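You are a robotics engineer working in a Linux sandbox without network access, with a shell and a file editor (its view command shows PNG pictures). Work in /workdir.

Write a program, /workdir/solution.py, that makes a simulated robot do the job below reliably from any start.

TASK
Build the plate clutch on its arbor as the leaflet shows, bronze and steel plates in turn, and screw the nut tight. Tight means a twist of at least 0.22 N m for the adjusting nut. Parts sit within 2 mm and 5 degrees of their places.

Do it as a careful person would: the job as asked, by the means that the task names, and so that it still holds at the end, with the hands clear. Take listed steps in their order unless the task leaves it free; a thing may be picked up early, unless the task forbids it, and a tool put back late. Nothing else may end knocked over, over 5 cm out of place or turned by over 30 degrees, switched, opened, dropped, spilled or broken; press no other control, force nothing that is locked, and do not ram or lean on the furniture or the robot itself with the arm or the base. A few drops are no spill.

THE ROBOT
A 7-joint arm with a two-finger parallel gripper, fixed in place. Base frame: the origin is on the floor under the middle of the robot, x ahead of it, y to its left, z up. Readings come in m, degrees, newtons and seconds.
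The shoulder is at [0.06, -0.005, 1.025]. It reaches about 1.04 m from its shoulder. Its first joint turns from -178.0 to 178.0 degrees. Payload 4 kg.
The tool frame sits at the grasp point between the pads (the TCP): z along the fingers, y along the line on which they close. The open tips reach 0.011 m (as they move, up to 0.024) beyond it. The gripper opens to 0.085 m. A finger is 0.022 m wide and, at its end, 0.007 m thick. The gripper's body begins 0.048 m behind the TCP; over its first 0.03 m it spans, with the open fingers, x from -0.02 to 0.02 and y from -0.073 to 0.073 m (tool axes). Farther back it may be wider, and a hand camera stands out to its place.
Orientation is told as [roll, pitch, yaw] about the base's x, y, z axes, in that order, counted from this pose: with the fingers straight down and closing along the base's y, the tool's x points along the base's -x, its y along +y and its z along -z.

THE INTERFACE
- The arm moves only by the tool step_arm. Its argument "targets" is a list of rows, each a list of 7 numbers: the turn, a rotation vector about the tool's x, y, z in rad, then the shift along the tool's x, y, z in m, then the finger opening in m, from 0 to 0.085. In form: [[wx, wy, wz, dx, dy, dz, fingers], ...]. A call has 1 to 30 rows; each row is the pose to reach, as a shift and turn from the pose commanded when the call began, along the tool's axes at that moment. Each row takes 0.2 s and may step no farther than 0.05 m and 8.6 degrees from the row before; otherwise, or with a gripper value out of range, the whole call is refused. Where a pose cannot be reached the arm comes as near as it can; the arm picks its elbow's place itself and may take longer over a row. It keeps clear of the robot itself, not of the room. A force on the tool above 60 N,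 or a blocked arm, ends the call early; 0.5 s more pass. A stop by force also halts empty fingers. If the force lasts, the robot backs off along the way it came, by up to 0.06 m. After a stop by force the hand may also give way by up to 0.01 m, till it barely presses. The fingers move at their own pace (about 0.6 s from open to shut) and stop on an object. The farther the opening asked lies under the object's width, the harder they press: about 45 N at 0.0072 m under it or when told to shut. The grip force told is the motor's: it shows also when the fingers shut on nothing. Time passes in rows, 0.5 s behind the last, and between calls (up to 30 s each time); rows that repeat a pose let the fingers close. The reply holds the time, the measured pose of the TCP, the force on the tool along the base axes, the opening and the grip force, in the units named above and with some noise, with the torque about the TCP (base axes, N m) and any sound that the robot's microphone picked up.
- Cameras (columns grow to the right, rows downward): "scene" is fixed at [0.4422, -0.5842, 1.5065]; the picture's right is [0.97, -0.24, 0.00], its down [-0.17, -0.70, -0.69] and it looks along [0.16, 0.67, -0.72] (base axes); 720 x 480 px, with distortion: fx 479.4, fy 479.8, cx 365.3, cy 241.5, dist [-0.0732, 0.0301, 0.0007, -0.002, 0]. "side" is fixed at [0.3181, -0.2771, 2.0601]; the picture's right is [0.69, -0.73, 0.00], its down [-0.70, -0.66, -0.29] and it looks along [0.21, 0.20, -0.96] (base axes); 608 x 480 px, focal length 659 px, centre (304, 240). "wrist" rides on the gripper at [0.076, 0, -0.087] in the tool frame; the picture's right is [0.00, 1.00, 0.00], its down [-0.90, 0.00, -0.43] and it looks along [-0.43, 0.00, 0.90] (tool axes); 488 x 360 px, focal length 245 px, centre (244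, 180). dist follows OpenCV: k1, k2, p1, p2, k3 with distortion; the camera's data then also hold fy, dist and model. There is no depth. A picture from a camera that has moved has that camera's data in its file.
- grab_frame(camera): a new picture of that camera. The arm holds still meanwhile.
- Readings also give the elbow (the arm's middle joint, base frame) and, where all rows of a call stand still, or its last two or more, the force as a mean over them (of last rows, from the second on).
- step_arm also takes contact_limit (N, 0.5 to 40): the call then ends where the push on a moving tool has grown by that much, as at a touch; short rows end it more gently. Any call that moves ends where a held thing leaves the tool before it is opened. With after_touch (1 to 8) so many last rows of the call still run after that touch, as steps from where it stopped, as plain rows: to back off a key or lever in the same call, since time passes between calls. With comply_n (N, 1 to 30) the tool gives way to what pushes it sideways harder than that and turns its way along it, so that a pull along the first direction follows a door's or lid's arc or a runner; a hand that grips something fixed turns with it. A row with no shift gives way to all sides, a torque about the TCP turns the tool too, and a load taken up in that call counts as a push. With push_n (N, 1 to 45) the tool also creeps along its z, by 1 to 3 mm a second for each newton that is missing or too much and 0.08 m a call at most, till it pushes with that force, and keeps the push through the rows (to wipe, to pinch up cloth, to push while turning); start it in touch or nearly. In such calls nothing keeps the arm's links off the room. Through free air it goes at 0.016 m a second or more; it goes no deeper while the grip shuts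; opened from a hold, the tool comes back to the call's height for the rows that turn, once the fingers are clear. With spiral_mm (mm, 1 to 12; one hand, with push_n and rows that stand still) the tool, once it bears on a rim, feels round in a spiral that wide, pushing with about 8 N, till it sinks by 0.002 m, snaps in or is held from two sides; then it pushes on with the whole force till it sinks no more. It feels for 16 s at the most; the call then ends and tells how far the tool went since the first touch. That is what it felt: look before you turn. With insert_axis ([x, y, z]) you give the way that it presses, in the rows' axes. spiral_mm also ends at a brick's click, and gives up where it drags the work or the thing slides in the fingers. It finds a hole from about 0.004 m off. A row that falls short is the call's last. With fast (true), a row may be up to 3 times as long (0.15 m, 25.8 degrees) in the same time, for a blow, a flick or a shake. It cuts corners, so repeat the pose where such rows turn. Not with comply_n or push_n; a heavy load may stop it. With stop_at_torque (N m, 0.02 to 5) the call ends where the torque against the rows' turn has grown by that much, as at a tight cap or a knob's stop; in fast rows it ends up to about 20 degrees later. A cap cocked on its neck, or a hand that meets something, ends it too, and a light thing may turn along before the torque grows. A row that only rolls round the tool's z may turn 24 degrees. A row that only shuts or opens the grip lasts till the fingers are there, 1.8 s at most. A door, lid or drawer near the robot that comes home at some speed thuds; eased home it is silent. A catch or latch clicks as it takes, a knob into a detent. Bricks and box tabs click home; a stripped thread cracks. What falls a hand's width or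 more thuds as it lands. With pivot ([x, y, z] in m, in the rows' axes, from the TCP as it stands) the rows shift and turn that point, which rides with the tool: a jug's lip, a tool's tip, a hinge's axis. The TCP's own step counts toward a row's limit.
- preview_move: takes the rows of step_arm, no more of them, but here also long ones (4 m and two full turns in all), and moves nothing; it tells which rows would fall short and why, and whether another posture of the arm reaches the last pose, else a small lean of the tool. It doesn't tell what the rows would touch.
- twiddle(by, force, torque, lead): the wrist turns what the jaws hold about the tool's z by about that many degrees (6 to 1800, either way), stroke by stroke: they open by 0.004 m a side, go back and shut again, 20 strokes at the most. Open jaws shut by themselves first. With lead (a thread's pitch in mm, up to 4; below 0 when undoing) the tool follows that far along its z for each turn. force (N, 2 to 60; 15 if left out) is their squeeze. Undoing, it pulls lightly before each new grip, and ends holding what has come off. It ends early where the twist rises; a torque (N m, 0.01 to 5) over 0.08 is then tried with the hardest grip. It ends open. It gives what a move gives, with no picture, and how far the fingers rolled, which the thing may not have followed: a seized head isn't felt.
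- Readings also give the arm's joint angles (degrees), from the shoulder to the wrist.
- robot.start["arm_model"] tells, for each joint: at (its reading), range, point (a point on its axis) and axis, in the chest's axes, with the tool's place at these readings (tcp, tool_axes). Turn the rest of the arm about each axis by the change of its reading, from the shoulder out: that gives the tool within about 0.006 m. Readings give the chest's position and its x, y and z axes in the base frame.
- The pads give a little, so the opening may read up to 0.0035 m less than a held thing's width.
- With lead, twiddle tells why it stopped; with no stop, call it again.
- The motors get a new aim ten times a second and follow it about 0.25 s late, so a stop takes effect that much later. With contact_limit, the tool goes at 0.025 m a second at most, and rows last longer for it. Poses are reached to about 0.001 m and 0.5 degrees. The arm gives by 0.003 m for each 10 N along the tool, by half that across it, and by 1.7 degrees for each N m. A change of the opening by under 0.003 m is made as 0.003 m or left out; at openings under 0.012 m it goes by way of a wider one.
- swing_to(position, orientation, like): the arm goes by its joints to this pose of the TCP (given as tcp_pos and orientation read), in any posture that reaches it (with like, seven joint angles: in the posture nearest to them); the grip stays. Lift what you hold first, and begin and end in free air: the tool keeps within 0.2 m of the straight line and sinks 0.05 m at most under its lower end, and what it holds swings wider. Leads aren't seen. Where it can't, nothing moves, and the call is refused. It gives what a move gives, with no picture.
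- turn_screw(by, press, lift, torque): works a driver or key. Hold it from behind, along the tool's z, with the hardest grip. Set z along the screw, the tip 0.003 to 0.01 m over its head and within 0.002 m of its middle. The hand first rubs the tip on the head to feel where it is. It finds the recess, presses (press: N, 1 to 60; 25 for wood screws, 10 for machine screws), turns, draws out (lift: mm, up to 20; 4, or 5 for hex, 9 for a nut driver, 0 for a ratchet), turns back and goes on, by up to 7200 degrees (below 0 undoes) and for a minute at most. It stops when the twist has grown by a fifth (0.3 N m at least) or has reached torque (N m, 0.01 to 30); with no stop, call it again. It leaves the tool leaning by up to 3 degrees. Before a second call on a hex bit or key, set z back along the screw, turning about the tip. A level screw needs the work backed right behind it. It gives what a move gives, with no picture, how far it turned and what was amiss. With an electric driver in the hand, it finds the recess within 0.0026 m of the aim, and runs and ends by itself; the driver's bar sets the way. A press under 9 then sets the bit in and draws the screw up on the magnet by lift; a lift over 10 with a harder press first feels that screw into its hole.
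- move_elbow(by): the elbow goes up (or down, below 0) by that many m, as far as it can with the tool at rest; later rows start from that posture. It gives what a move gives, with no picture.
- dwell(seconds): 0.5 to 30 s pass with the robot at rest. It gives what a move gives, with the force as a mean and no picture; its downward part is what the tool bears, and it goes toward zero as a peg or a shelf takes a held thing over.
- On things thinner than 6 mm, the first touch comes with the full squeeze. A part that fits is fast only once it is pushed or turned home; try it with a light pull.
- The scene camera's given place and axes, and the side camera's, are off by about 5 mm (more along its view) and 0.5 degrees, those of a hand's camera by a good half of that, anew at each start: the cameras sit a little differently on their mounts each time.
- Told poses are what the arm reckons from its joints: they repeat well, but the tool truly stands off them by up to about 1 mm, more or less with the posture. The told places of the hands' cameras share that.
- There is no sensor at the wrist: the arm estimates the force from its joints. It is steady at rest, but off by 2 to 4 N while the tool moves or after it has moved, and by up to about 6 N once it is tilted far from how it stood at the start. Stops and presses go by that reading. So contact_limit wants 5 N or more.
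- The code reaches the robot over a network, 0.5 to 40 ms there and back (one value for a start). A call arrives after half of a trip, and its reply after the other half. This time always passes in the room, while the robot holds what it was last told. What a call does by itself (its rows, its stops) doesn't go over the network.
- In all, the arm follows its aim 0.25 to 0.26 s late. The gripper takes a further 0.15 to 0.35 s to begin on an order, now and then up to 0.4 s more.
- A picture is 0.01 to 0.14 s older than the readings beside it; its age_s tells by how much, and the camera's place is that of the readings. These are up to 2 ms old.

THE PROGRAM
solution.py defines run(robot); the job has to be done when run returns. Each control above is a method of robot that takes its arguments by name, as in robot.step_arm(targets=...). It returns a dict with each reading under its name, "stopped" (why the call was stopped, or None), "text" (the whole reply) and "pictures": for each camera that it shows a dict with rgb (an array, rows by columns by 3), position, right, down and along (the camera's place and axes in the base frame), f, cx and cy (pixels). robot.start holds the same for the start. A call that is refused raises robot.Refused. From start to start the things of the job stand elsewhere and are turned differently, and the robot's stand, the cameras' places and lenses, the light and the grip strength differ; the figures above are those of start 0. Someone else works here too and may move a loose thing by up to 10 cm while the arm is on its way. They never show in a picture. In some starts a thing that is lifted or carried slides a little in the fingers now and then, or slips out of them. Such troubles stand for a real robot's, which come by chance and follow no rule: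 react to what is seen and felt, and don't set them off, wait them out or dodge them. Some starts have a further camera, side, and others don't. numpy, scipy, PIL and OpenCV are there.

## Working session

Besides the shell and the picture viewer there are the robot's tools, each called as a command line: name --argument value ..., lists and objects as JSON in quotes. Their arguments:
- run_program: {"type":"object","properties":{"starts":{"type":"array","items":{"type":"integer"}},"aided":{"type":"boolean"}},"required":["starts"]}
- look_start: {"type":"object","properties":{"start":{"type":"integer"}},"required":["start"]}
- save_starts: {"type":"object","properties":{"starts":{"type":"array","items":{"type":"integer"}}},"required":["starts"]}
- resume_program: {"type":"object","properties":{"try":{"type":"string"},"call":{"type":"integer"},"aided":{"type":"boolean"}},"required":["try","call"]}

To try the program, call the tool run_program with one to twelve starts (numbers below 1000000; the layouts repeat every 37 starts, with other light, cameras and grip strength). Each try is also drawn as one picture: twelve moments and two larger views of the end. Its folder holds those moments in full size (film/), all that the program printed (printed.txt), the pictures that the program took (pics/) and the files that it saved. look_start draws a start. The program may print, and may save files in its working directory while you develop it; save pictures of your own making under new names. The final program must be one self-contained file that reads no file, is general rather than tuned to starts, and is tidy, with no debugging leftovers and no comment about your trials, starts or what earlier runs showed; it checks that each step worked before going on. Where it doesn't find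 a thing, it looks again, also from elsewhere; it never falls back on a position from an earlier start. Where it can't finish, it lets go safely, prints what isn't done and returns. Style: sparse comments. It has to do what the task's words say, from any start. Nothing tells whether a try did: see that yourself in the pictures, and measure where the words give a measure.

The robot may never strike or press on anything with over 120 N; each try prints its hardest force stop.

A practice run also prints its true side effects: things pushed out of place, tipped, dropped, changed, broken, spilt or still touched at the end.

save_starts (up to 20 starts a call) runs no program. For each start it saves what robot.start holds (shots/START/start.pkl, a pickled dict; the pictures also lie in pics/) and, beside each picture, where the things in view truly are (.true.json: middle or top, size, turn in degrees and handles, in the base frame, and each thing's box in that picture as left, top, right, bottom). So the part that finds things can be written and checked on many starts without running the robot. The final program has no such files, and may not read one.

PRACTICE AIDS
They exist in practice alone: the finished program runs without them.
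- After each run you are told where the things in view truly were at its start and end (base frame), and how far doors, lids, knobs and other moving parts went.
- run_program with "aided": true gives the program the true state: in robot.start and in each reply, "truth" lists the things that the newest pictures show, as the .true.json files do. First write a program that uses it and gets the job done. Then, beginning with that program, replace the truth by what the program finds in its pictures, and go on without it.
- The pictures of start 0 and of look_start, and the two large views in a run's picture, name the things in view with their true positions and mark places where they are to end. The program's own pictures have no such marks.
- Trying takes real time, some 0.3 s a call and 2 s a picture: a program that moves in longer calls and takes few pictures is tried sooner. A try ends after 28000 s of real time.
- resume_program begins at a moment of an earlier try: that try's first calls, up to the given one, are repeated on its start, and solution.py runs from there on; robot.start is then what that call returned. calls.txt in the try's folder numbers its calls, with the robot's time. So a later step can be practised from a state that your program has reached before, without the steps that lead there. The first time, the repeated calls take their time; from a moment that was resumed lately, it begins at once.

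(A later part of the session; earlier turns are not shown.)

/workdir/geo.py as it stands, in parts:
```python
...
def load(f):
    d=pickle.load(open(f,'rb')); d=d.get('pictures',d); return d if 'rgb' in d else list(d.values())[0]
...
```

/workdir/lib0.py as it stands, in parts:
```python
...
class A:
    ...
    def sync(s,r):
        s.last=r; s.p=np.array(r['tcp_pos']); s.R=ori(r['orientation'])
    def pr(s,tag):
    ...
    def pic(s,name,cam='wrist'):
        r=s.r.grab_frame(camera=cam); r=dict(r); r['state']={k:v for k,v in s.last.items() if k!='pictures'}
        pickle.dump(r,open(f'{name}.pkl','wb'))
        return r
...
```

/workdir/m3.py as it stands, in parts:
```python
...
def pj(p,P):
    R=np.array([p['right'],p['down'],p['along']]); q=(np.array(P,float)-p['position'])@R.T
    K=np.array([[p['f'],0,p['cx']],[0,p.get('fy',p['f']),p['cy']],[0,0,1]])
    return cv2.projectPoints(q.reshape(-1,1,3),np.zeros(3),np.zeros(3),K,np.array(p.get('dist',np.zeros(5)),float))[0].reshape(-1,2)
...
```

View /workdir/v/a.png

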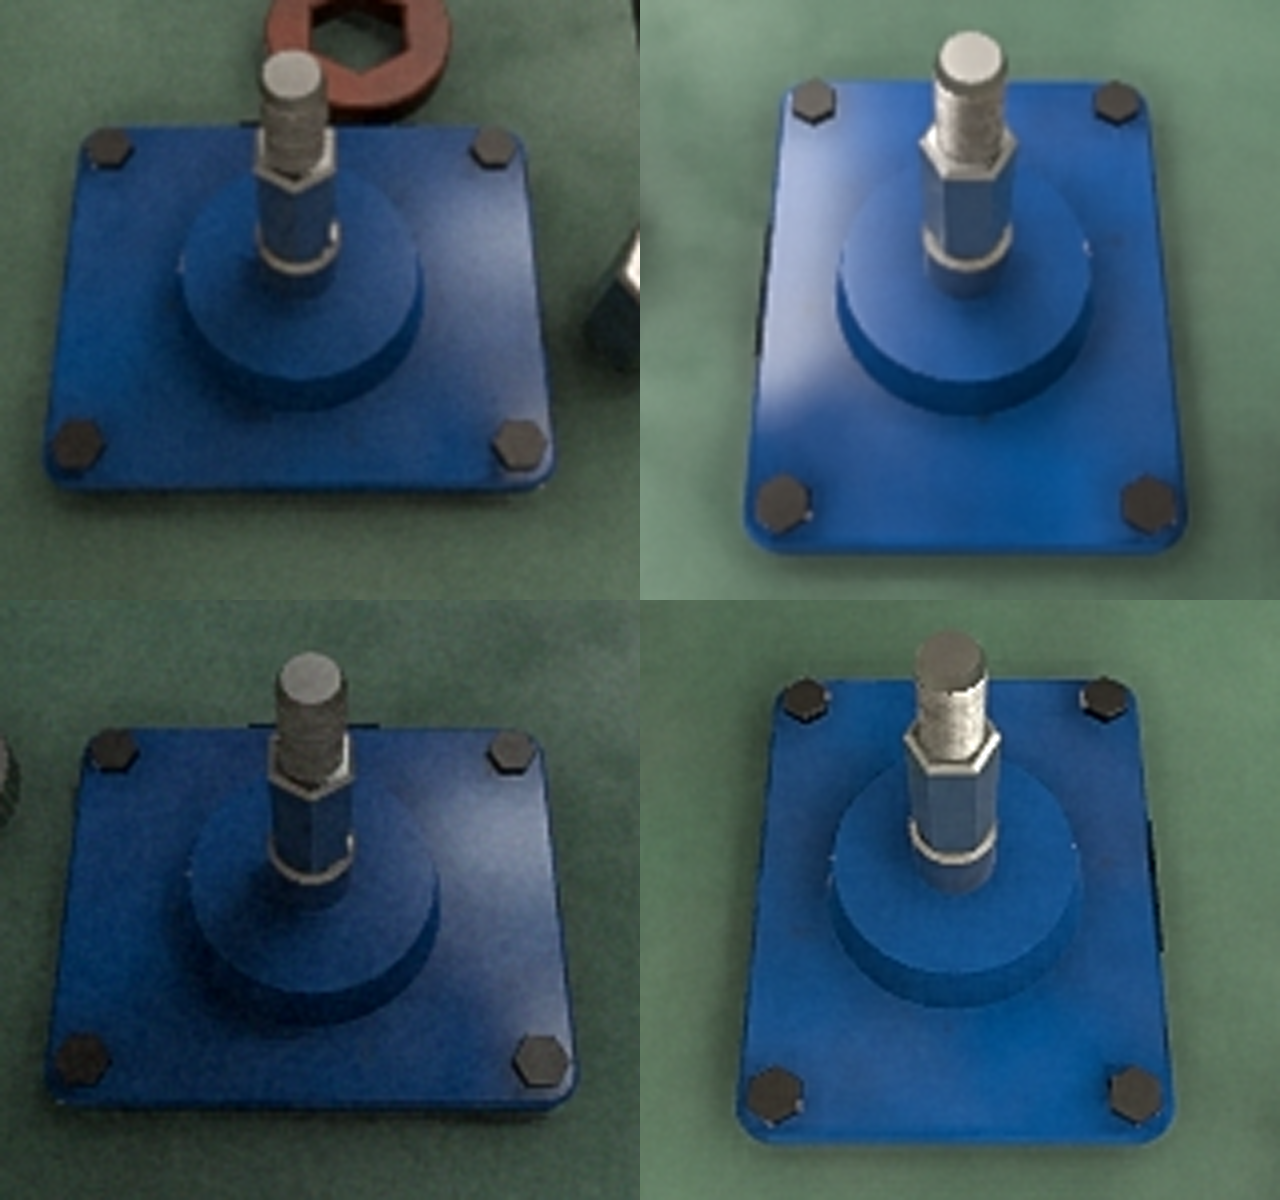

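```bash
mkdir -p /workdir/src; cd /workdir; cat > src/a_head.py <<'EOF'
"""Builds the plate clutch on its arbor and screws the adjusting nut tight."""
from dataclasses import dataclass, field

import cv2
import numpy as np
from scipy import ndimage
from scipy.spatial.transform import Rotation

MM = 0.001
UP = np.array([0.0, 0.0, 1.0])
HAND_DOWN = np.diag([1.0, -1.0, -1.0])


def unit(v):
    return v / np.linalg.norm(v, axis=-1, keepdims=True)


def turn(axis, degrees):
    return Rotation.from_euler(axis, degrees, degrees=True).as_matrix()


def spin(vector):
    return Rotation.from_rotvec(vector).as_matrix()


def rotation_vector(R):
    return Rotation.from_matrix(R).as_rotvec()


def wrap(angle, period):
    return (angle + period / 2) % period - period / 2


@dataclass
class Pose:
    p: np.ndarray
    R: np.ndarray = field(default_factory=lambda: np.eye(3))

    def __matmul__(self, other):
        return Pose(self(other.p), self.R @ other.R)

    def __call__(self, points):
        return np.asarray(points) @ self.R.T + self.p

    def inverse(self):
        return Pose(-self.R.T @ self.p, self.R.T)

    def shifted(self, by):
        return Pose(self.p + by, self.R)

    def raised(self, by):
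        return self.shifted(by * UP)

    def nudged(self, x):
        return self @ Pose(np.asarray(x[:3]), spin(x[3:6]))

    @property
    def yaw(self):
        return np.degrees(np.arctan2(self.R[1, 0] - self.R[0, 1], self.R[0, 0] + self.R[1, 1]))

    @property
    def tilt(self):
        return np.degrees(np.arccos(min(1.0, abs(self.R[2, 2]))))


def level(x, y, z, yaw=0.0):
    return Pose(np.array([x, y, z], float), turn("z", yaw))

EOF
cat > src/b_shape.py <<'EOF'

# ---------------------------------------------------------------- shapes (given in mm)

def polygon(corners, radius, start=0.0):
    a = np.radians(start + np.arange(corners) * 360 / corners)
    return radius * np.c_[np.cos(a), np.sin(a)]


def circle(radius):
    return polygon(int(np.clip(radius * 3, 24, 72)), radius)


def hexagon(across_flats):
    return polygon(6, across_flats / np.sqrt(3))


def rounded_box(half_x, half_y, radius):
    arcs = polygon(16, radius)
    signs = [(1, 1), (-1, 1), (-1, -1), (1, -1)]
    return np.vstack([arcs[np.arange(4 * k, 4 * k + 5) % 16] + np.multiply(s, (half_x - radius, half_y - radius))
                      for k, s in enumerate(signs)])


def on_diagonals(outline):
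    return [outline @ turn("z", 45 + 90 * k)[:2, :2].T for k in range(4)]


def notched_disc(radius, width, depth):
    edge = np.arcsin(width / 2 / radius)
    a = np.linspace(edge, np.pi / 2 - edge, 14)
    notch = [(radius - depth, -width / 2), (radius - depth, width / 2)]
    return np.vstack(on_diagonals(np.vstack([notch, radius * np.c_[np.cos(a), np.sin(a)]])))


class Shape:
    """Points on the edges of upright prisms, with the two faces that meet at each."""

    def __init__(self):
        self.rows = np.zeros((0, 14))
        self.groups = 0

    def add(self, points, tangent, face_a, face_b, outline_only=False):
        columns = [np.broadcast_to(v, points.shape) for v in (points * MM, tangent, face_a, face_b)]
        tags = np.broadcast_to([outline_only, self.groups], (len(points), 2))
        self.rows = np.vstack([self.rows, np.hstack(columns + [tags])])

    def rim(self, outline, z, cap=UP, hole=False):
        for a, b in zip(outline, np.roll(outline, -1, axis=0)):
            count = max(1, round(np.linalg.norm(b - a) / 1.8))
            share = (np.arange(count)[:, None] + 0.5) / count
            tangent = unit(np.r_[b - a, 0])
            wall = np.cross(tangent, UP) * (-1 if hole else 1)
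            self.add(np.c_[a + share * (b - a), np.full(count, z)], tangent, cap, wall)
        self.groups += 1
        return self

    def walls(self, outline, low, high):
        heights = np.arange(low + 1.5, high - 1, 1.8)
        faces = unit(np.cross(np.c_[np.roll(outline, -1, axis=0) - outline, np.zeros(len(outline))], UP))
        for corner, a, b in zip(outline, np.roll(faces, 1, axis=0), faces):
            self.add(np.c_[np.tile(corner, (len(heights), 1)), heights], UP, a, b, a @ b > 0.8)
        self.groups += 1
        return self

    def ring(self, outline, bore, height):
        self.rim(outline, height).rim(bore, height, hole=True).rim(outline, 0, -UP)
        return self.walls(outline, 0, height) if height > 6 else self

    def seen_from(self, eye):
        sight = unit(eye - self.rows[:, :3])
        a, b = ((sight * self.rows[:, k:k + 3]).sum(1) for k in (6, 9))
        return self.rows[np.where(self.rows[:, 12] > 0, a * b < 0, np.maximum(a, b) > 0.15)]

EOF
cat > src/c_view.py <<'EOF'

# ---------------------------------------------------------------- pictures and edge fitting

def lookup(image, uv):
    flat = uv.reshape(-1, uv.shape[-2], 2).astype(np.float32)
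    values = cv2.remap(image, flat, None, cv2.INTER_LINEAR)
    return values.reshape(uv.shape[:-1] + image.shape[2:])


def gradients(image):
    smooth = cv2.GaussianBlur(image, (0, 0), 0.6)
    return (cv2.Scharr(smooth, -1, 1, 0) / 32, cv2.Scharr(smooth, -1, 0, 1) / 32,
            1.5 + 0.025 * smooth.mean(2))


def edge_field(gx, gy, floor):
    """Edge direction as a doubled angle, of length 1 on a clear edge and 0 on a plain surface."""
    xx, yy, xy = (gx * gx).sum(2), (gy * gy).sum(2), (gx * gy).sum(2)
    return np.dstack([xx - yy, 2 * xy]) / (xx + yy + 6 * floor ** 2)[..., None]


def doubled(normal):
    return np.stack([normal[..., 0] ** 2 - normal[..., 1] ** 2, 2 * normal[..., 0] * normal[..., 1]], -1)


class View:
    """A wrist picture. `mount` is the correction to the camera's told place, shared by all views."""

    def __init__(self, picture, mount, hand):
        axes = np.array([picture["right"], picture["down"], picture["along"]]).T
        self.told = Pose(np.array(picture["position"], float), Rotation.from_matrix(axes).as_matrix())
        self.mount = mount
        self.focal = picture["f"]
        self.centre = np.array([picture["cx"], picture["cy"]]) - 0.5
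        self.rgb = picture["rgb"].astype(np.float32)
        self.clear = np.zeros(self.rgb.shape[:2], np.float32)
        self.clear[3:-3, 3:-3] = 1
        for solid in hand:
            self.hide(solid)
        self.gx, self.gy, self.floor = gradients(self.rgb)
        self.edges = edge_field(self.gx, self.gy, self.floor)

    @property
    def camera(self):
        return self.told.nudged(self.mount)

    def project(self, points, camera=None):
        local = (camera or self.camera).inverse()(points)
        return local[..., :2] / np.maximum(local[..., 2:], 0.01) * self.focal + self.centre

    def hide(self, corners):
        outline = cv2.convexHull(np.round(self.project(corners)).astype(np.int32))
        cv2.fillConvexPoly(self.clear, outline, 0)

    def trace(self, shape, pose):
        """The shape's visible edge points, their places in the picture and their normals there."""
        rows = shape.seen_from(pose.inverse()(self.camera.p))
        uv = self.project(pose(rows[:, :3]))
        along = unit(self.project(pose(rows[:, :3] + 1e-4 * rows[:, 3:6])) - uv)
        return rows, uv, along[:, ::-1] * (1, -1)

    def offsets(self, uv, normal, reach):
        """Distance along each normal to the nearest clear edge, and a weight for it."""
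        steps = np.arange(-reach - 1, reach + 1.01, 0.5)
        line = uv[:, None] + steps[:, None] * normal[:, None]
        gx, gy = lookup(self.gx, line), lookup(self.gy, line)
        nx, ny = normal.T[:, :, None, None]
        across = np.linalg.norm(gx * nx + gy * ny, axis=2)
        along = np.linalg.norm(gx * ny - gy * nx, axis=2)
        left, middle, right = across[:, :-2], across[:, 1:-1], across[:, 2:]
        quality = middle ** 2 / (middle ** 2 + 4 * along[:, 1:-1] ** 2 + 6 * lookup(self.floor, line)[:, 1:-1] ** 2)
        merit = np.sqrt(middle) * quality * (middle >= left) * (middle > right) * np.exp(-(steps[1:-1] / reach) ** 2)
        best = np.arange(len(uv)), merit.argmax(1)
        bend = np.minimum(left[best] - 2 * middle[best] + right[best], -1e-6)
        distance = steps[1:-1][best[1]] + np.clip(0.25 * (left[best] - right[best]) / bend, -0.25, 0.25)
        return distance, quality[best] * (merit[best] > 0) * (lookup(self.clear, uv) > 0.9)

    def support(self, shape, pose):
        """How well the picture bears out the shape there, and the share of its edges in sight."""
        _, uv, normal = self.trace(shape, pose)
        distance, weight = self.offsets(uv, normal, 1.5)
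        shown = lookup(self.clear, uv) > 0.9
        return (weight * np.exp(-distance ** 2 / 1.5)).sum() / max(shown.sum(), 20), shown.mean()


def refine(views, shape, pose, slack, mount_slack=None, reaches=(3, 2.5, 2, 1.5, 1.5, 1.5), start=None):
    """Fits a pose, and with mount_slack the camera mount too, to the edges in the views."""
    mount = views[0].mount
    sigma = np.r_[slack, np.zeros(6) if mount_slack is None else mount_slack]
    free = np.flatnonzero(sigma)
    x = np.r_[np.zeros(6) if start is None else start, mount]
    for reach in reaches:
        system, wanted = [np.diag(1 / sigma[free])], [-x[free] / sigma[free]]
        for view in views:
            rows, uv, normal = view.trace(shape, pose.nudged(x))
            distance, weight = view.offsets(uv, normal, reach)
            weight = np.sqrt(weight / (1 + (2.5 * distance / reach) ** 2)) / 0.8
            moved = [view.project(pose.nudged(y)(rows[:, :3]), view.told.nudged(y[6:])) - uv
                     for y in x + 1e-5 * np.eye(12)[free]]
            system.append(((np.array(moved) * normal).sum(2) / 1e-5 * weight).T)
            wanted.append(distance * weight)
        x[free] += np.linalg.lstsq(np.vstack(system), np.concatenate(wanted), rcond=None)[0]
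        mount[:] = x[6:]
    return pose.nudged(x)

EOF
cat > dev.py <<'EOF'
import pickle,glob,sys,os
for f in sorted(glob.glob('/workdir/src/[a-y]_*.py')): exec(compile(open(f).read(),f,'exec'))
def ori(o): return Rotation.from_euler('xyz',o,degrees=True).as_matrix()@np.diag([-1.,1,-1])
def loadv(f,mount):
    d=pickle.load(open(f,'rb')); st=d['state']; tool=Pose(np.array(st['tcp_pos']),ori(st['orientation']))
    hand=[tool(s) for s in hand_solids(st['opening'])] if 'hand_solids' in globals() else []
    v=View(d['pictures']['wrist'],mount,hand); v.tool=tool; v.truth=d.get('truth'); v.state=st
    return v
def overlay(v,items,sc=4,half=70,centre=None,mask=False):
    c=np.round(v.project(items[0][1].p if centre is None else centre)).astype(int)
    M=np.float32([[-sc,0,sc*(c[0]+half)],[0,-sc,sc*(c[1]+half)]])
    rgb=v.rgb[...,::-1].copy()
    if mask: rgb[...,2]+=60*(1-v.clear)
    im=cv2.warpAffine(np.clip(rgb,0,255).astype(np.uint8),M,(2*half*sc,2*half*sc),flags=cv2.INTER_CUBIC)
    for sh,pose in items:
        _,uv,n=v.trace(sh,pose)
        for q in uv@M[:,:2].T+M[:,2]: cv2.circle(im,(int(round(q[0])),int(round(q[1]))),1,(255,0,255),-1)
    return im
def sheet(ims,cols,out):
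    ims=list(ims)
    while len(ims)%cols: ims.append(ims[0]*0)
    cv2.imwrite(out,np.vstack([np.hstack(ims[i:i+cols]) for i in range(0,len(ims),cols)]))
def label(im,t): cv2.putText(im,t,(3,14),0,0.5,(0,255,255),1); return im
def arbor_truth(s):
    import json
    for f in glob.glob(f'/workdir/shots/{s%37}/pics/*.true.json'):
        d=json.load(open(f)); d=d if isinstance(d,list) else d.get('things',list(d.values())[0])
        for t in d:
            if t['name']=='clutch washer': return np.round((np.array(t['centre'][:2])+[0.137,-0.27])/0.005)*0.005
np.set_printoptions(suppress=True,linewidth=200,precision=2)
EOF
cat > t2.py <<'EOF'
exec(open('dev.py').read())
names='hx hy rc zt bx by baf bz br bzt brf sr sz'.split()
d=np.array([42.5,52.5,8,9,34,44,9,13,24,22,25,4.3,91.])
def arbor(d):
    hx,hy,rc,zt,bx,by,baf,bz,br,bzt,brf,sr,sz=d
    s=Shape().rim(rounded_box(hx,hy,rc),zt)
    for a in(-1,1):
        for b in(-1,1): s.rim(hexagon(baf)+(a*bx,b*by),bz)
    s.rim(polygon(60,br),bzt).rim(polygon(60,brf),zt,-UP).rim(polygon(20,sr),sz)
    return s
S=[2,3,5,7,19,23]; V={}; M={s:np.zeros(6) for s in S}; P={}
for s in S:
    V[s]=[loadv(f'runs/010_start{s}/cal{i}.pkl',M[s]) for i in range(4)]; P[s]=level(*arbor_truth(s),0.74)
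ms=[.003]*3+[.008]*3
for it in range(6):
    sh=arbor(d); A=[];B=[]
    for s in S:
        if it==0:
            P[s]=refine(V[s],sh,P[s],[.002,.002,.0002,0,0,.01],ms,(8,7,6,5,4,3,3,2,2))
        P[s]=refine(V[s],sh,level(*P[s].p[:2],0.74,P[s].yaw),[.002,.002,.00005,0,0,.01],ms,(2,2,1.5))
    # joint step: dims + per-start
    N=len(d)+9*len(S); A=[np.diag(np.r_[np.full(len(d),1/2.),np.tile(1/np.r_[.002,.002,.01,ms],len(S))])]; B=[np.zeros(N)]
    shs=[arbor(d+0.001*e) for e in np.eye(len(d))]
    for k,s in enumerate(S):
        for v in V[s]:
            eye=P[s].inverse()(v.camera.p); rows,uv,n=v.trace(sh,P[s]); idx=[np.flatnonzero((sh.rows==r).all(1))[0] for r in rows]
            dist,w=v.offsets(uv,n,2); w=np.sqrt(w/(1+(dist/.6)**2))/.8; J=np.zeros((len(uv),N))
            for j,q in enumerate(shs):
                if len(q.rows)==len(sh.rows): J[:,j]=((v.project(P[s](q.rows[idx,:3]))-uv)*n).sum(1)/0.001
            for j,i in enumerate([0,1,5,6,7,8,9,10,11]):
                y=np.r_[np.zeros(6),M[s]]; y[i]+=1e-5
                J[:,len(d)+9*k+j]=((v.project(P[s].nudged(y)(rows[:,:3]),v.told.nudged(y[6:]))-uv)*n).sum(1)/1e-5
            A.append(J*w[:,None]); B.append(dist*w)
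    x=np.linalg.lstsq(np.vstack(A),np.concatenate(B),rcond=None)[0]; d=d+x[:len(d)]
    for k,s in enumerate(S): M[s]+=x[len(d)+9*k+3:][:6]; P[s].p[:2]+=x[len(d)+9*k:][:2]
    print(dict(zip(names,d.round(2).tolist())))
for s in S: print(s,M[s]*1000,(P[s].p[:2]-arbor_truth(s))*1000,round(P[s].yaw,2),np.array([v.support(sh,P[s])[0] for v in V[s]]))
sheet([overlay(V[s][i],[(sh,P[s])],4,80,P[s].p+[0,0,.03]) for s,i in[(5,3),(2,1),(19,3),(7,2)]],2,'v/a.png')
EOF
time python t2.py
```

```text
{'hx': 41.93, 'hy': 51.91, 'rc': 7.2, 'zt': 9.23, 'bx': 33.82, 'by': 43.72, 'baf': 9.44, 'bz': 13.04, 'br': 23.96, 'bzt': 23.15, 'brf': 25.82, 'sr': 4.19, 'sz': 91.65}
{'hx': 41.58, 'hy': 51.56, 'rc': 6.86, 'zt': 9.21, 'bx': 33.68, 'by': 43.51, 'baf': 9.7, 'bz': 12.85, 'br': 23.86, 'bzt': 23.76, 'brf': 26.4, 'sr': 4.1, 'sz': 91.92}
{'hx': 41.35, 'hy': 51.37, 'rc': 6.57, 'zt': 9.11, 'bx': 33.6, 'by': 43.4, 'baf': 9.89, 'bz': 12.57, 'br': 23.79, 'bzt': 23.95, 'brf': 26.39, 'sr': 4.05, 'sz': 91.99}
{'hx': 41.21, 'hy': 51.28, 'rc': 6.39, 'zt': 8.96, 'bx': 33.57, 'by': 43.36, 'baf': 10.01, 'bz': 12.28, 'br': 23.75, 'bzt': 23.93, 'brf': 26.36, 'sr': 4.03, 'sz': 91.93}
{'hx': 41.11, 'hy': 51.22, 'rc': 6.27, 'zt': 8.78, 'bx': 33.55, 'by': 43.33, 'baf': 10.09, 'bz': 12.02, 'br': 23.73, 'bzt': 23.81, 'brf': 26.33, 'sr': 4.01, 'sz': 91.83}
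{'hx': 41.05, 'hy': 51.19, 'rc': 6.2, 'zt': 8.59, 'bx': 33.54, 'by': 43.33, 'baf': 10.14, 'bz': 11.78, 'br': 23.71, 'bzt': 23.65, 'brf': 26.31, 'sr': 4.0, 'sz': 91.69}
2 [ 3.55  0.85  4.2   4.77 -7.32 -5.15] [-0.74 -0.64] -0.17 [0.67 0.61 0.59 0.61]
3 [1.47 4.86 2.69 3.49 2.06 0.12] [-0.87  0.5 ] 0.19 [0.66 0.59 0.58 0.59]
5 [-1.35  0.05 -3.14 -1.23 -4.79  0.29] [1.42 0.08] -0.04 [0.63 0.56 0.54 0.58]
7 [-1.05  1.22  2.85  6.6   3.37 -2.28] [ 0.21 -1.12] 0.4 [0.67 0.61 0.58 0.61]
19 [-0.03  3.    3.4  -0.31 -3.16  2.64] [-0.97  0.07] -0.23 [0.6  0.56 0.49 0.56]
23 [ 0.73  4.35 -0.27  8.57 -1.16 -1.81] [-0.43 -0.62] 0.03 [0.56 0.58 0.54 0.54]
real	0m3.209s
user	0m4.618s
sys	0m0.247s
```

View /workdir/v/a.png

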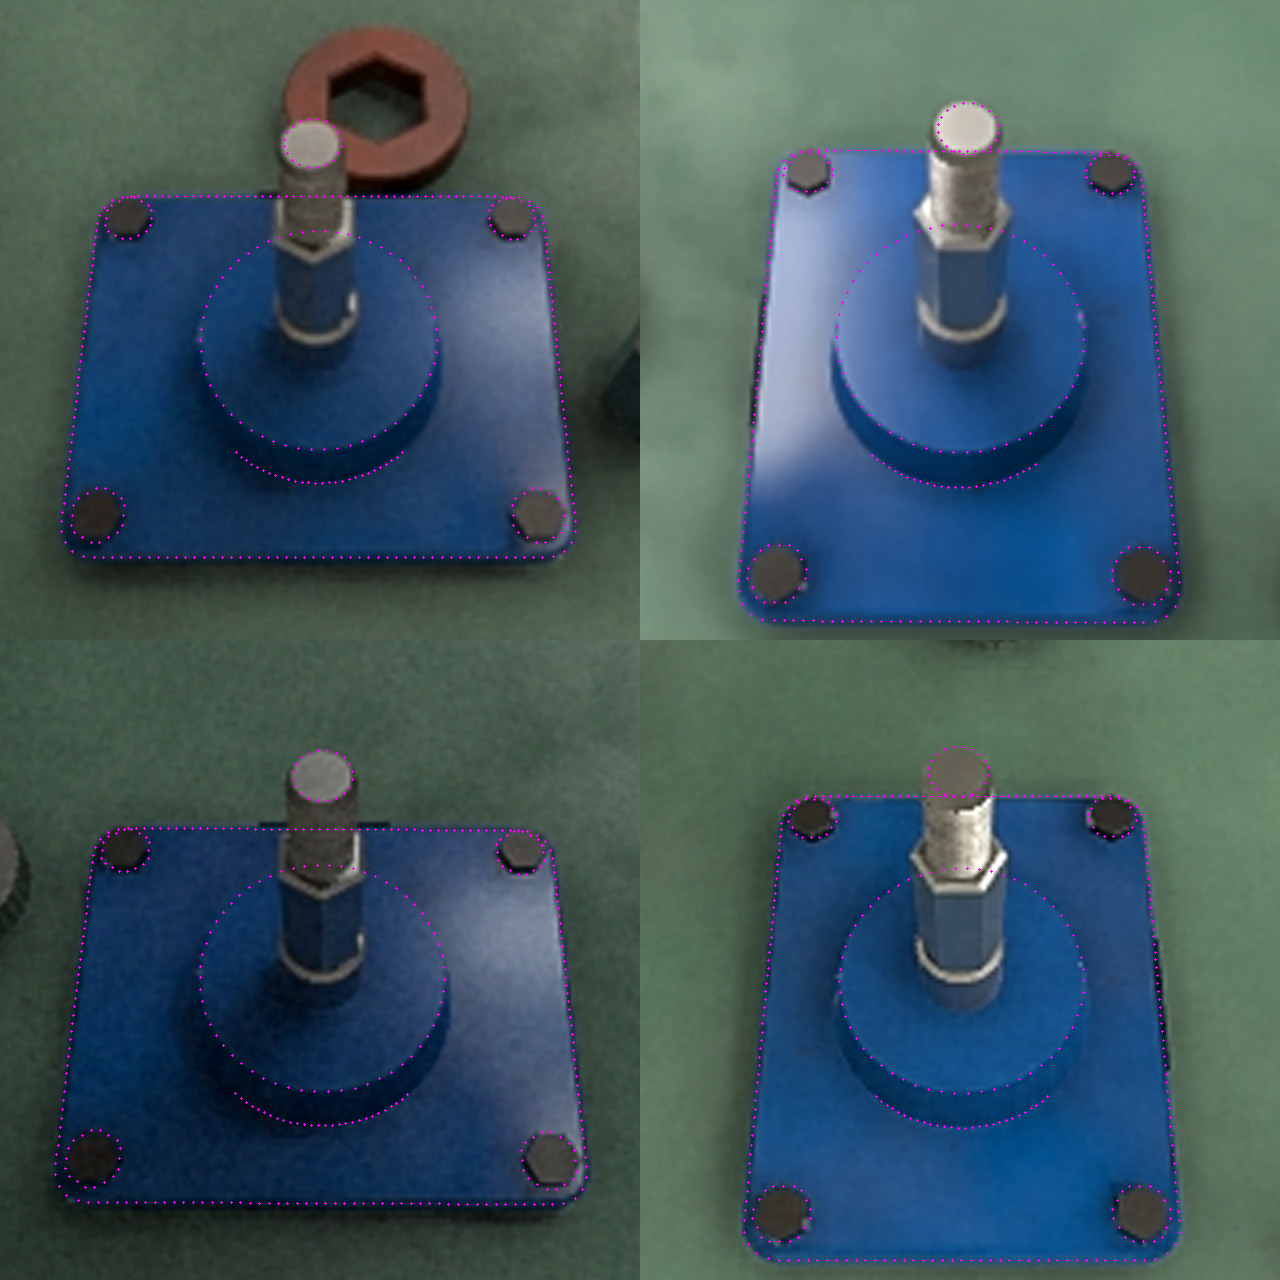

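```bash
cd /workdir; python - <<'EOF'
import re
s=open('src/b_shape.py').read()
s=s.replace("def rim(self, outline, z, cap=UP, hole=False):","def rim(self, outline, z, cap=UP, hole=False, outline_only=False):").replace("tangent, cap, wall)","tangent, cap, wall, outline_only)")
s=s.replace("    def seen_from","""    def block(self, outline, low, high):
        return self.rim(outline, high, outline_only=True).rim(outline, low, -UP, outline_only=True)

    def seen_from""")
s=s.replace("def hexagon(across_flats):\n    return polygon(6, across_flats / np.sqrt(3))","def hexagon(across_flats, start=0.0):\n    return polygon(6, across_flats / np.sqrt(3), start)")
open('src/b_shape.py','w').write(s)
s=open('t2.py').read()
s=s.replace("names='hx hy rc zt bx by baf bz br bzt brf sr sz'.split()","names='hx hy rc zt bx by baf bz br zb brf sr sz sw hz'.split()").replace("d=np.array([42.5,52.5,8,9,34,44,9,13,24,22,25,4.3,91.])","d=np.array([41,51,6,8,33.5,43.5,10,11,24,0,26.3,4.,90.,5,68])")
a=s.index("    hx,hy");b=s.index("    return s")
s=s[:a]+"""    hx,hy,rc,zt,bx,by,baf,bz,br,zb,brf,sr,sz,sw,hz=d
    s=Shape().block(rounded_box(hx,hy,rc),zb,zt)
    for a in(-1,1):
        for b in(-1,1): s.block(hexagon(baf,30)+(a*bx,b*by),zt,bz)
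    s.rim(polygon(60,br),22).rim(polygon(60,brf),zt,-UP).rim(polygon(40,sr),sz).walls(polygon(72,sw),72,89)
"""+s[b:]
s=s.replace("for it in range(6)","for it in range(14)").replace("    print(dict(","    if it%4==1: print(dict(")
open('t2.py','w').write(s)
EOF
python t2.py
```

```text
{'hx': 41.11, 'hy': 51.3, 'rc': 5.65, 'zt': 7.65, 'bx': 33.85, 'by': 43.79, 'baf': 9.27, 'bz': 11.82, 'br': 23.93, 'zb': 2.49, 'brf': 26.71, 'sr': 4.01, 'sz': 90.35, 'sw': 4.93, 'hz': 68.0}
{'hx': 41.02, 'hy': 51.32, 'rc': 5.46, 'zt': 7.61, 'bx': 33.87, 'by': 43.78, 'baf': 9.17, 'bz': 11.99, 'br': 23.92, 'zb': 4.09, 'brf': 26.7, 'sr': 4.01, 'sz': 90.39, 'sw': 4.9, 'hz': 68.0}
{'hx': 41.01, 'hy': 51.31, 'rc': 5.44, 'zt': 7.62, 'bx': 33.88, 'by': 43.79, 'baf': 9.17, 'bz': 11.99, 'br': 23.92, 'zb': 4.34, 'brf': 26.71, 'sr': 4.01, 'sz': 90.39, 'sw': 4.9, 'hz': 68.0}
{'hx': 41.01, 'hy': 51.31, 'rc': 5.44, 'zt': 7.63, 'bx': 33.88, 'by': 43.79, 'baf': 9.17, 'bz': 11.99, 'br': 23.92, 'zb': 4.35, 'brf': 26.71, 'sr': 4.01, 'sz': 90.39, 'sw': 4.9, 'hz': 68.0}
2 [ 3.25 -0.31  4.12  2.2  -5.97 -4.78] [-0.74 -0.59] -0.15 [0.7  0.69 0.6  0.67]
3 [1.13 3.67 2.39 0.63 3.51 1.02] [-0.74  0.5 ] 0.09 [0.7  0.68 0.61 0.65]
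5 [-1.54 -0.98 -3.31 -3.3  -4.25  0.69] [1.39 0.1 ] -0.07 [0.66 0.59 0.56 0.64]
7 [-1.3  -0.13  2.07  3.17  3.55 -2.35] [ 0.26 -0.91] 0.34 [0.72 0.67 0.61 0.69]
19 [-0.14  2.08  3.35 -1.74 -2.89  4.44] [-0.92  0.08] -0.25 [0.64 0.63 0.5  0.62]
23 [ 0.56  3.37 -0.39  6.85 -0.49 -1.61] [-0.38 -0.63] 0.03 [0.58 0.62 0.53 0.59]
```

View /workdir/v/a.png

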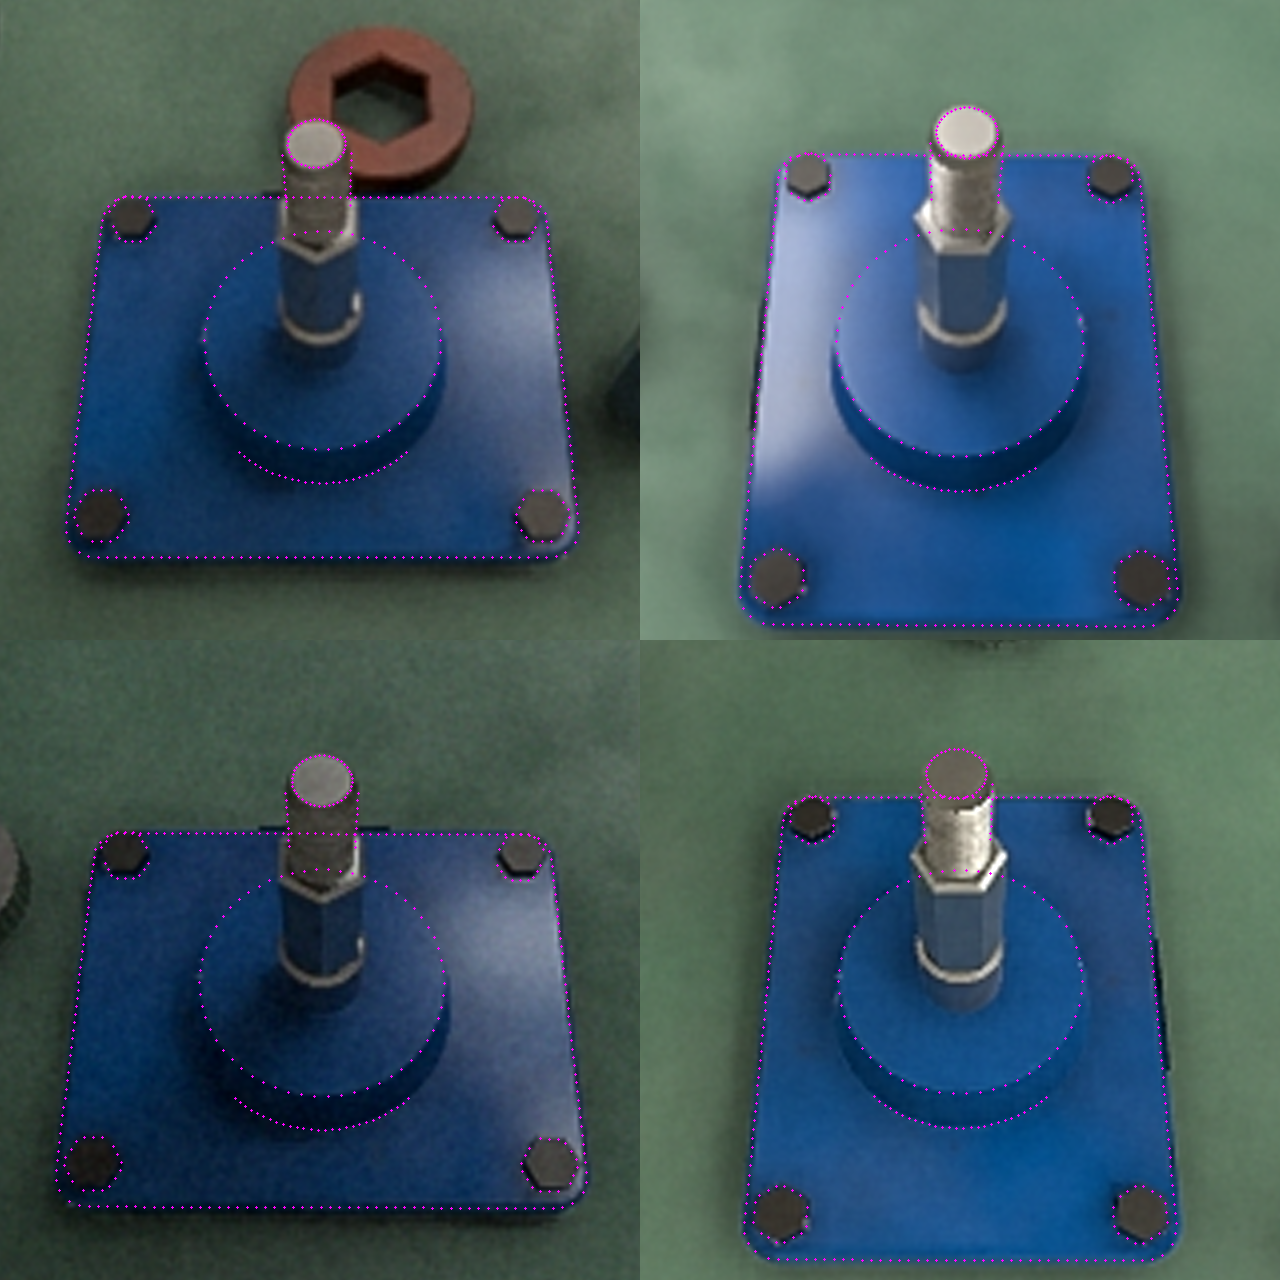

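```bash
cd /workdir; cat >> src/b_shape.py <<'EOF'

def arbor_shape():
    shape = Shape().block(rounded_box(41.2, 51.5, 5.5), 4, 7.6)
    for corner in [(34, 44), (-34, 44), (-34, -44), (34, -44)]:
        shape.block(hexagon(9.2, 30) + corner, 7.6, 12)
    shape.rim(circle(24), 22).rim(circle(26.8), 7.6, -UP)
    return shape.rim(polygon(40, 4), 90.7).walls(polygon(72, 4.9), 72, 89)


def drum_shape():
    shape = Shape().ring(circle(29), circle(8.5), 12)
    for prong in on_diagonals(np.array([(24.0, -5), (29, -5), (29, 5), (24, 5)])):
        shape.walls(prong, 14, 41)
    return shape


@dataclass(eq=False)
class Kind:
    name: str
    shape: Shape
    colour: str
    width: float        # across the fingers
    bore: float
    face: float         # height of the ring-shaped top face
    height: float
    period: float       # degrees of symmetry; 0 when round
    grip_step: float    # degrees between the ways in which it may be gripped
    grip_height: float  # height at which the pads take it


def kind(name, shape, colour, sizes, period, grip_step, grip_height):
    return Kind(name, shape, colour, *np.multiply(sizes, MM), period, grip_step, grip_height * MM)


ARBOR = arbor_shape()
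WASHER = kind("washer", Shape().ring(circle(19), circle(8.5), 4), "yellow", (38, 17, 4, 4), 0, 10, 2)
DRUM = kind("drum", drum_shape(), "dark", (58, 17, 12, 45), 90, 90, 6)
HUB = kind("hub", Shape().ring(hexagon(22), hexagon(14), 32), "metal", (22, 14, 32, 32), 60, 60, 18)
BRONZE = kind("bronze plate", Shape().ring(notched_disc(29, 11, 5.5), circle(14), 4), "orange",
              (58, 28, 4, 4), 90, 90, 2)
STEEL = kind("steel plate", Shape().ring(circle(23), hexagon(23), 4), "metal", (46, 24, 4, 4), 60, 30, 2)
PRESSURE = kind("pressure plate", Shape().ring(circle(23), hexagon(23), 11), "red", (46, 24, 11, 11), 60, 30, 6)
COLLAR = kind("thrust collar", Shape().ring(circle(19), circle(5.5), 4), "dark", (38, 11, 4, 4), 0, 10, 2)
NUT = kind("adjusting nut", Shape().ring(circle(17), circle(5), 15), "metal", (34, 10, 15, 15), 0, 10, 8)


# ---------------------------------------------------------------- the hand (tool frame)

def tip_reach(opening):
    return MM * np.interp(opening / MM, [0, 22, 34, 46, 58, 66.5, 85], [24.6, 24.5, 23.4, 22, 19.7, 17.4, 11.1])


def slab(half_x, profile):
    return MM * np.array([(x, y, z) for x in (-half_x, half_x) for y, z in profile])


def hand_solids(opening):
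    """Corners of convex pieces that cover the fingers, their links and the palm."""
    y, z = opening / 2 / MM, tip_reach(opening) / MM
    pad = slab(11.5, [(y - 0.5, z), (y + 7.5, z), (y + 10, z - 40), (y - 0.5, z - 40)])
    links = slab(20, [(y + 3, z - 36), (y + 16, z - 30), (y + 31, z - 50), (68, -85), (20, -95), (8, -72)])
    palm = slab(20, [(-40, -48), (40, -48), (40, -95), (-40, -95)])
    return [pad, pad * (1, -1, 1), links, links * (1, -1, 1), palm]

EOF
cat >> dev.py <<'EOF'
KN={'washer':WASHER,'drum':DRUM,'hub':HUB,'b':BRONZE,'s':STEEL,'press':PRESSURE,'collar':COLLAR,'nut':NUT}
TN={'clutch washer':WASHER,'clutch drum':DRUM,'clutch hub':HUB,'bronze clutch plate':BRONZE,'steel clutch plate':STEEL,'pressure plate':PRESSURE,'thrust collar':COLLAR,'adjusting nut':NUT}
NAMES='washer drum hub b0 s1 b2 s3 b4 s5 b6 press collar nut'.split()
def kn(n): return KN.get(n) or KN[n[0]]
def tpose(t): return level(*t['centre'][:2],t['foot_top_z'][0],t['yaw']-90)
def calib(s):
    m=np.zeros(6); V=[loadv(f'/workdir/runs/010_start{s}/cal{i}.pkl',m) for i in range(4)]; P=level(*arbor_truth(s),0.74)
    ms=[.003]*3+[.008]*3
    P=refine(V,ARBOR,P,[.002,.002,.0001,0,0,.01],ms,(8,7,6,5,4,3,3,2,2,1.5,1.5,1.5))
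    return m,P
EOF
cat > t3.py <<'EOF'
exec(open('dev.py').read())
s=int(sys.argv[1]); m,P=calib(s); ims=[]
for tag in ('over','hover'):
  for n in 'washer drum hub b0 s1 press collar nut'.split():
    v=loadv(f'runs/010_start{s}/{n}_{tag}.pkl',m); k=kn(n)
    t=min([t for t in v.truth if TN.get(t['name']) is k],key=lambda t:np.linalg.norm(t['centre']-v.tool.p)); T=tpose(t)
    F=refine([v],k.shape,T,[.002,.002,.0003,0,0,.05 if k.period else 0],reaches=(4,3,3,2,1.5,1.5))
    print(tag,n,(F.p-T.p)*1000,round(F.yaw-T.yaw,1),np.array(v.support(k.shape,F)))
    ims.append(overlay(v,[(k.shape,F)],5 if tag=='over' else 3,36 if tag=='over' else 60,F.p+[0,0,k.height/2],True) if k.width<0.05 else cv2.resize(overlay(v,[(k.shape,F)],3,80,F.p+[0,0,k.height/2],True),(360,360)))
sheet(ims,4,'v/a.png')
ims=[]
for f in ['runs/010_start5/cal3.pkl','runs/010_start5/hub_hover.pkl','runs/010_start5/b0_hover.pkl','runs/010_start5/s1_over.pkl']:
    v=loadv(f,m); im=v.rgb[...,::-1].copy(); im[...,2]+=70*(1-v.clear); ims.append(np.clip(im,0,255).astype(np.uint8)[::-1,::-1])
sheet(ims,2,'v/b.png')
EOF
python t3.py 5
```

```text
over washer [ 1.09  0.3  -0.27] 0.0 [0.7 1. ]
over drum [ 1.11 -0.09 -0.16] -0.1 [0.55 1.  ]
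over hub [ 1.86  0.75 -0.24] -0.7 [0.53 1.  ]
over b0 [ 1.03  0.28 -0.56] -0.3 [0.7 1. ]
over s1 [ 0.66 -0.13 -0.49] 0.3 [0.76 1.  ]
over press [ 1.26 -0.1  -0.26] -1.9 [0.42 1.  ]
over collar [ 0.64 -0.46 -0.2 ] 0.0 [0.75 1.  ]
over nut [ 0.4  -0.1  -0.28] 0.0 [0.63 1.  ]
hover washer [ 0.82 -0.05 -0.1 ] 0.0 [0.76 0.83]
hover drum [ 0.89 -0.08 -0.21] 0.1 [0.49 0.83]
hover hub [ 1.2  -0.27 -0.18] -0.6 [0.52 0.63]
hover b0 [ 0.48 -0.36 -0.16] 0.2 [0.69 0.9 ]
hover s1 [ 1.11  0.27 -0.29] -0.0 [0.71 0.85]
hover press [ 0.9   0.45 -0.23] -1.4 [0.36 0.79]
hover collar [ 1.14  0.13 -0.27] 0.0 [0.56 0.83]
hover nut [ 0.5  -0.06 -0.08] 0.0 [0.49 0.74]
```

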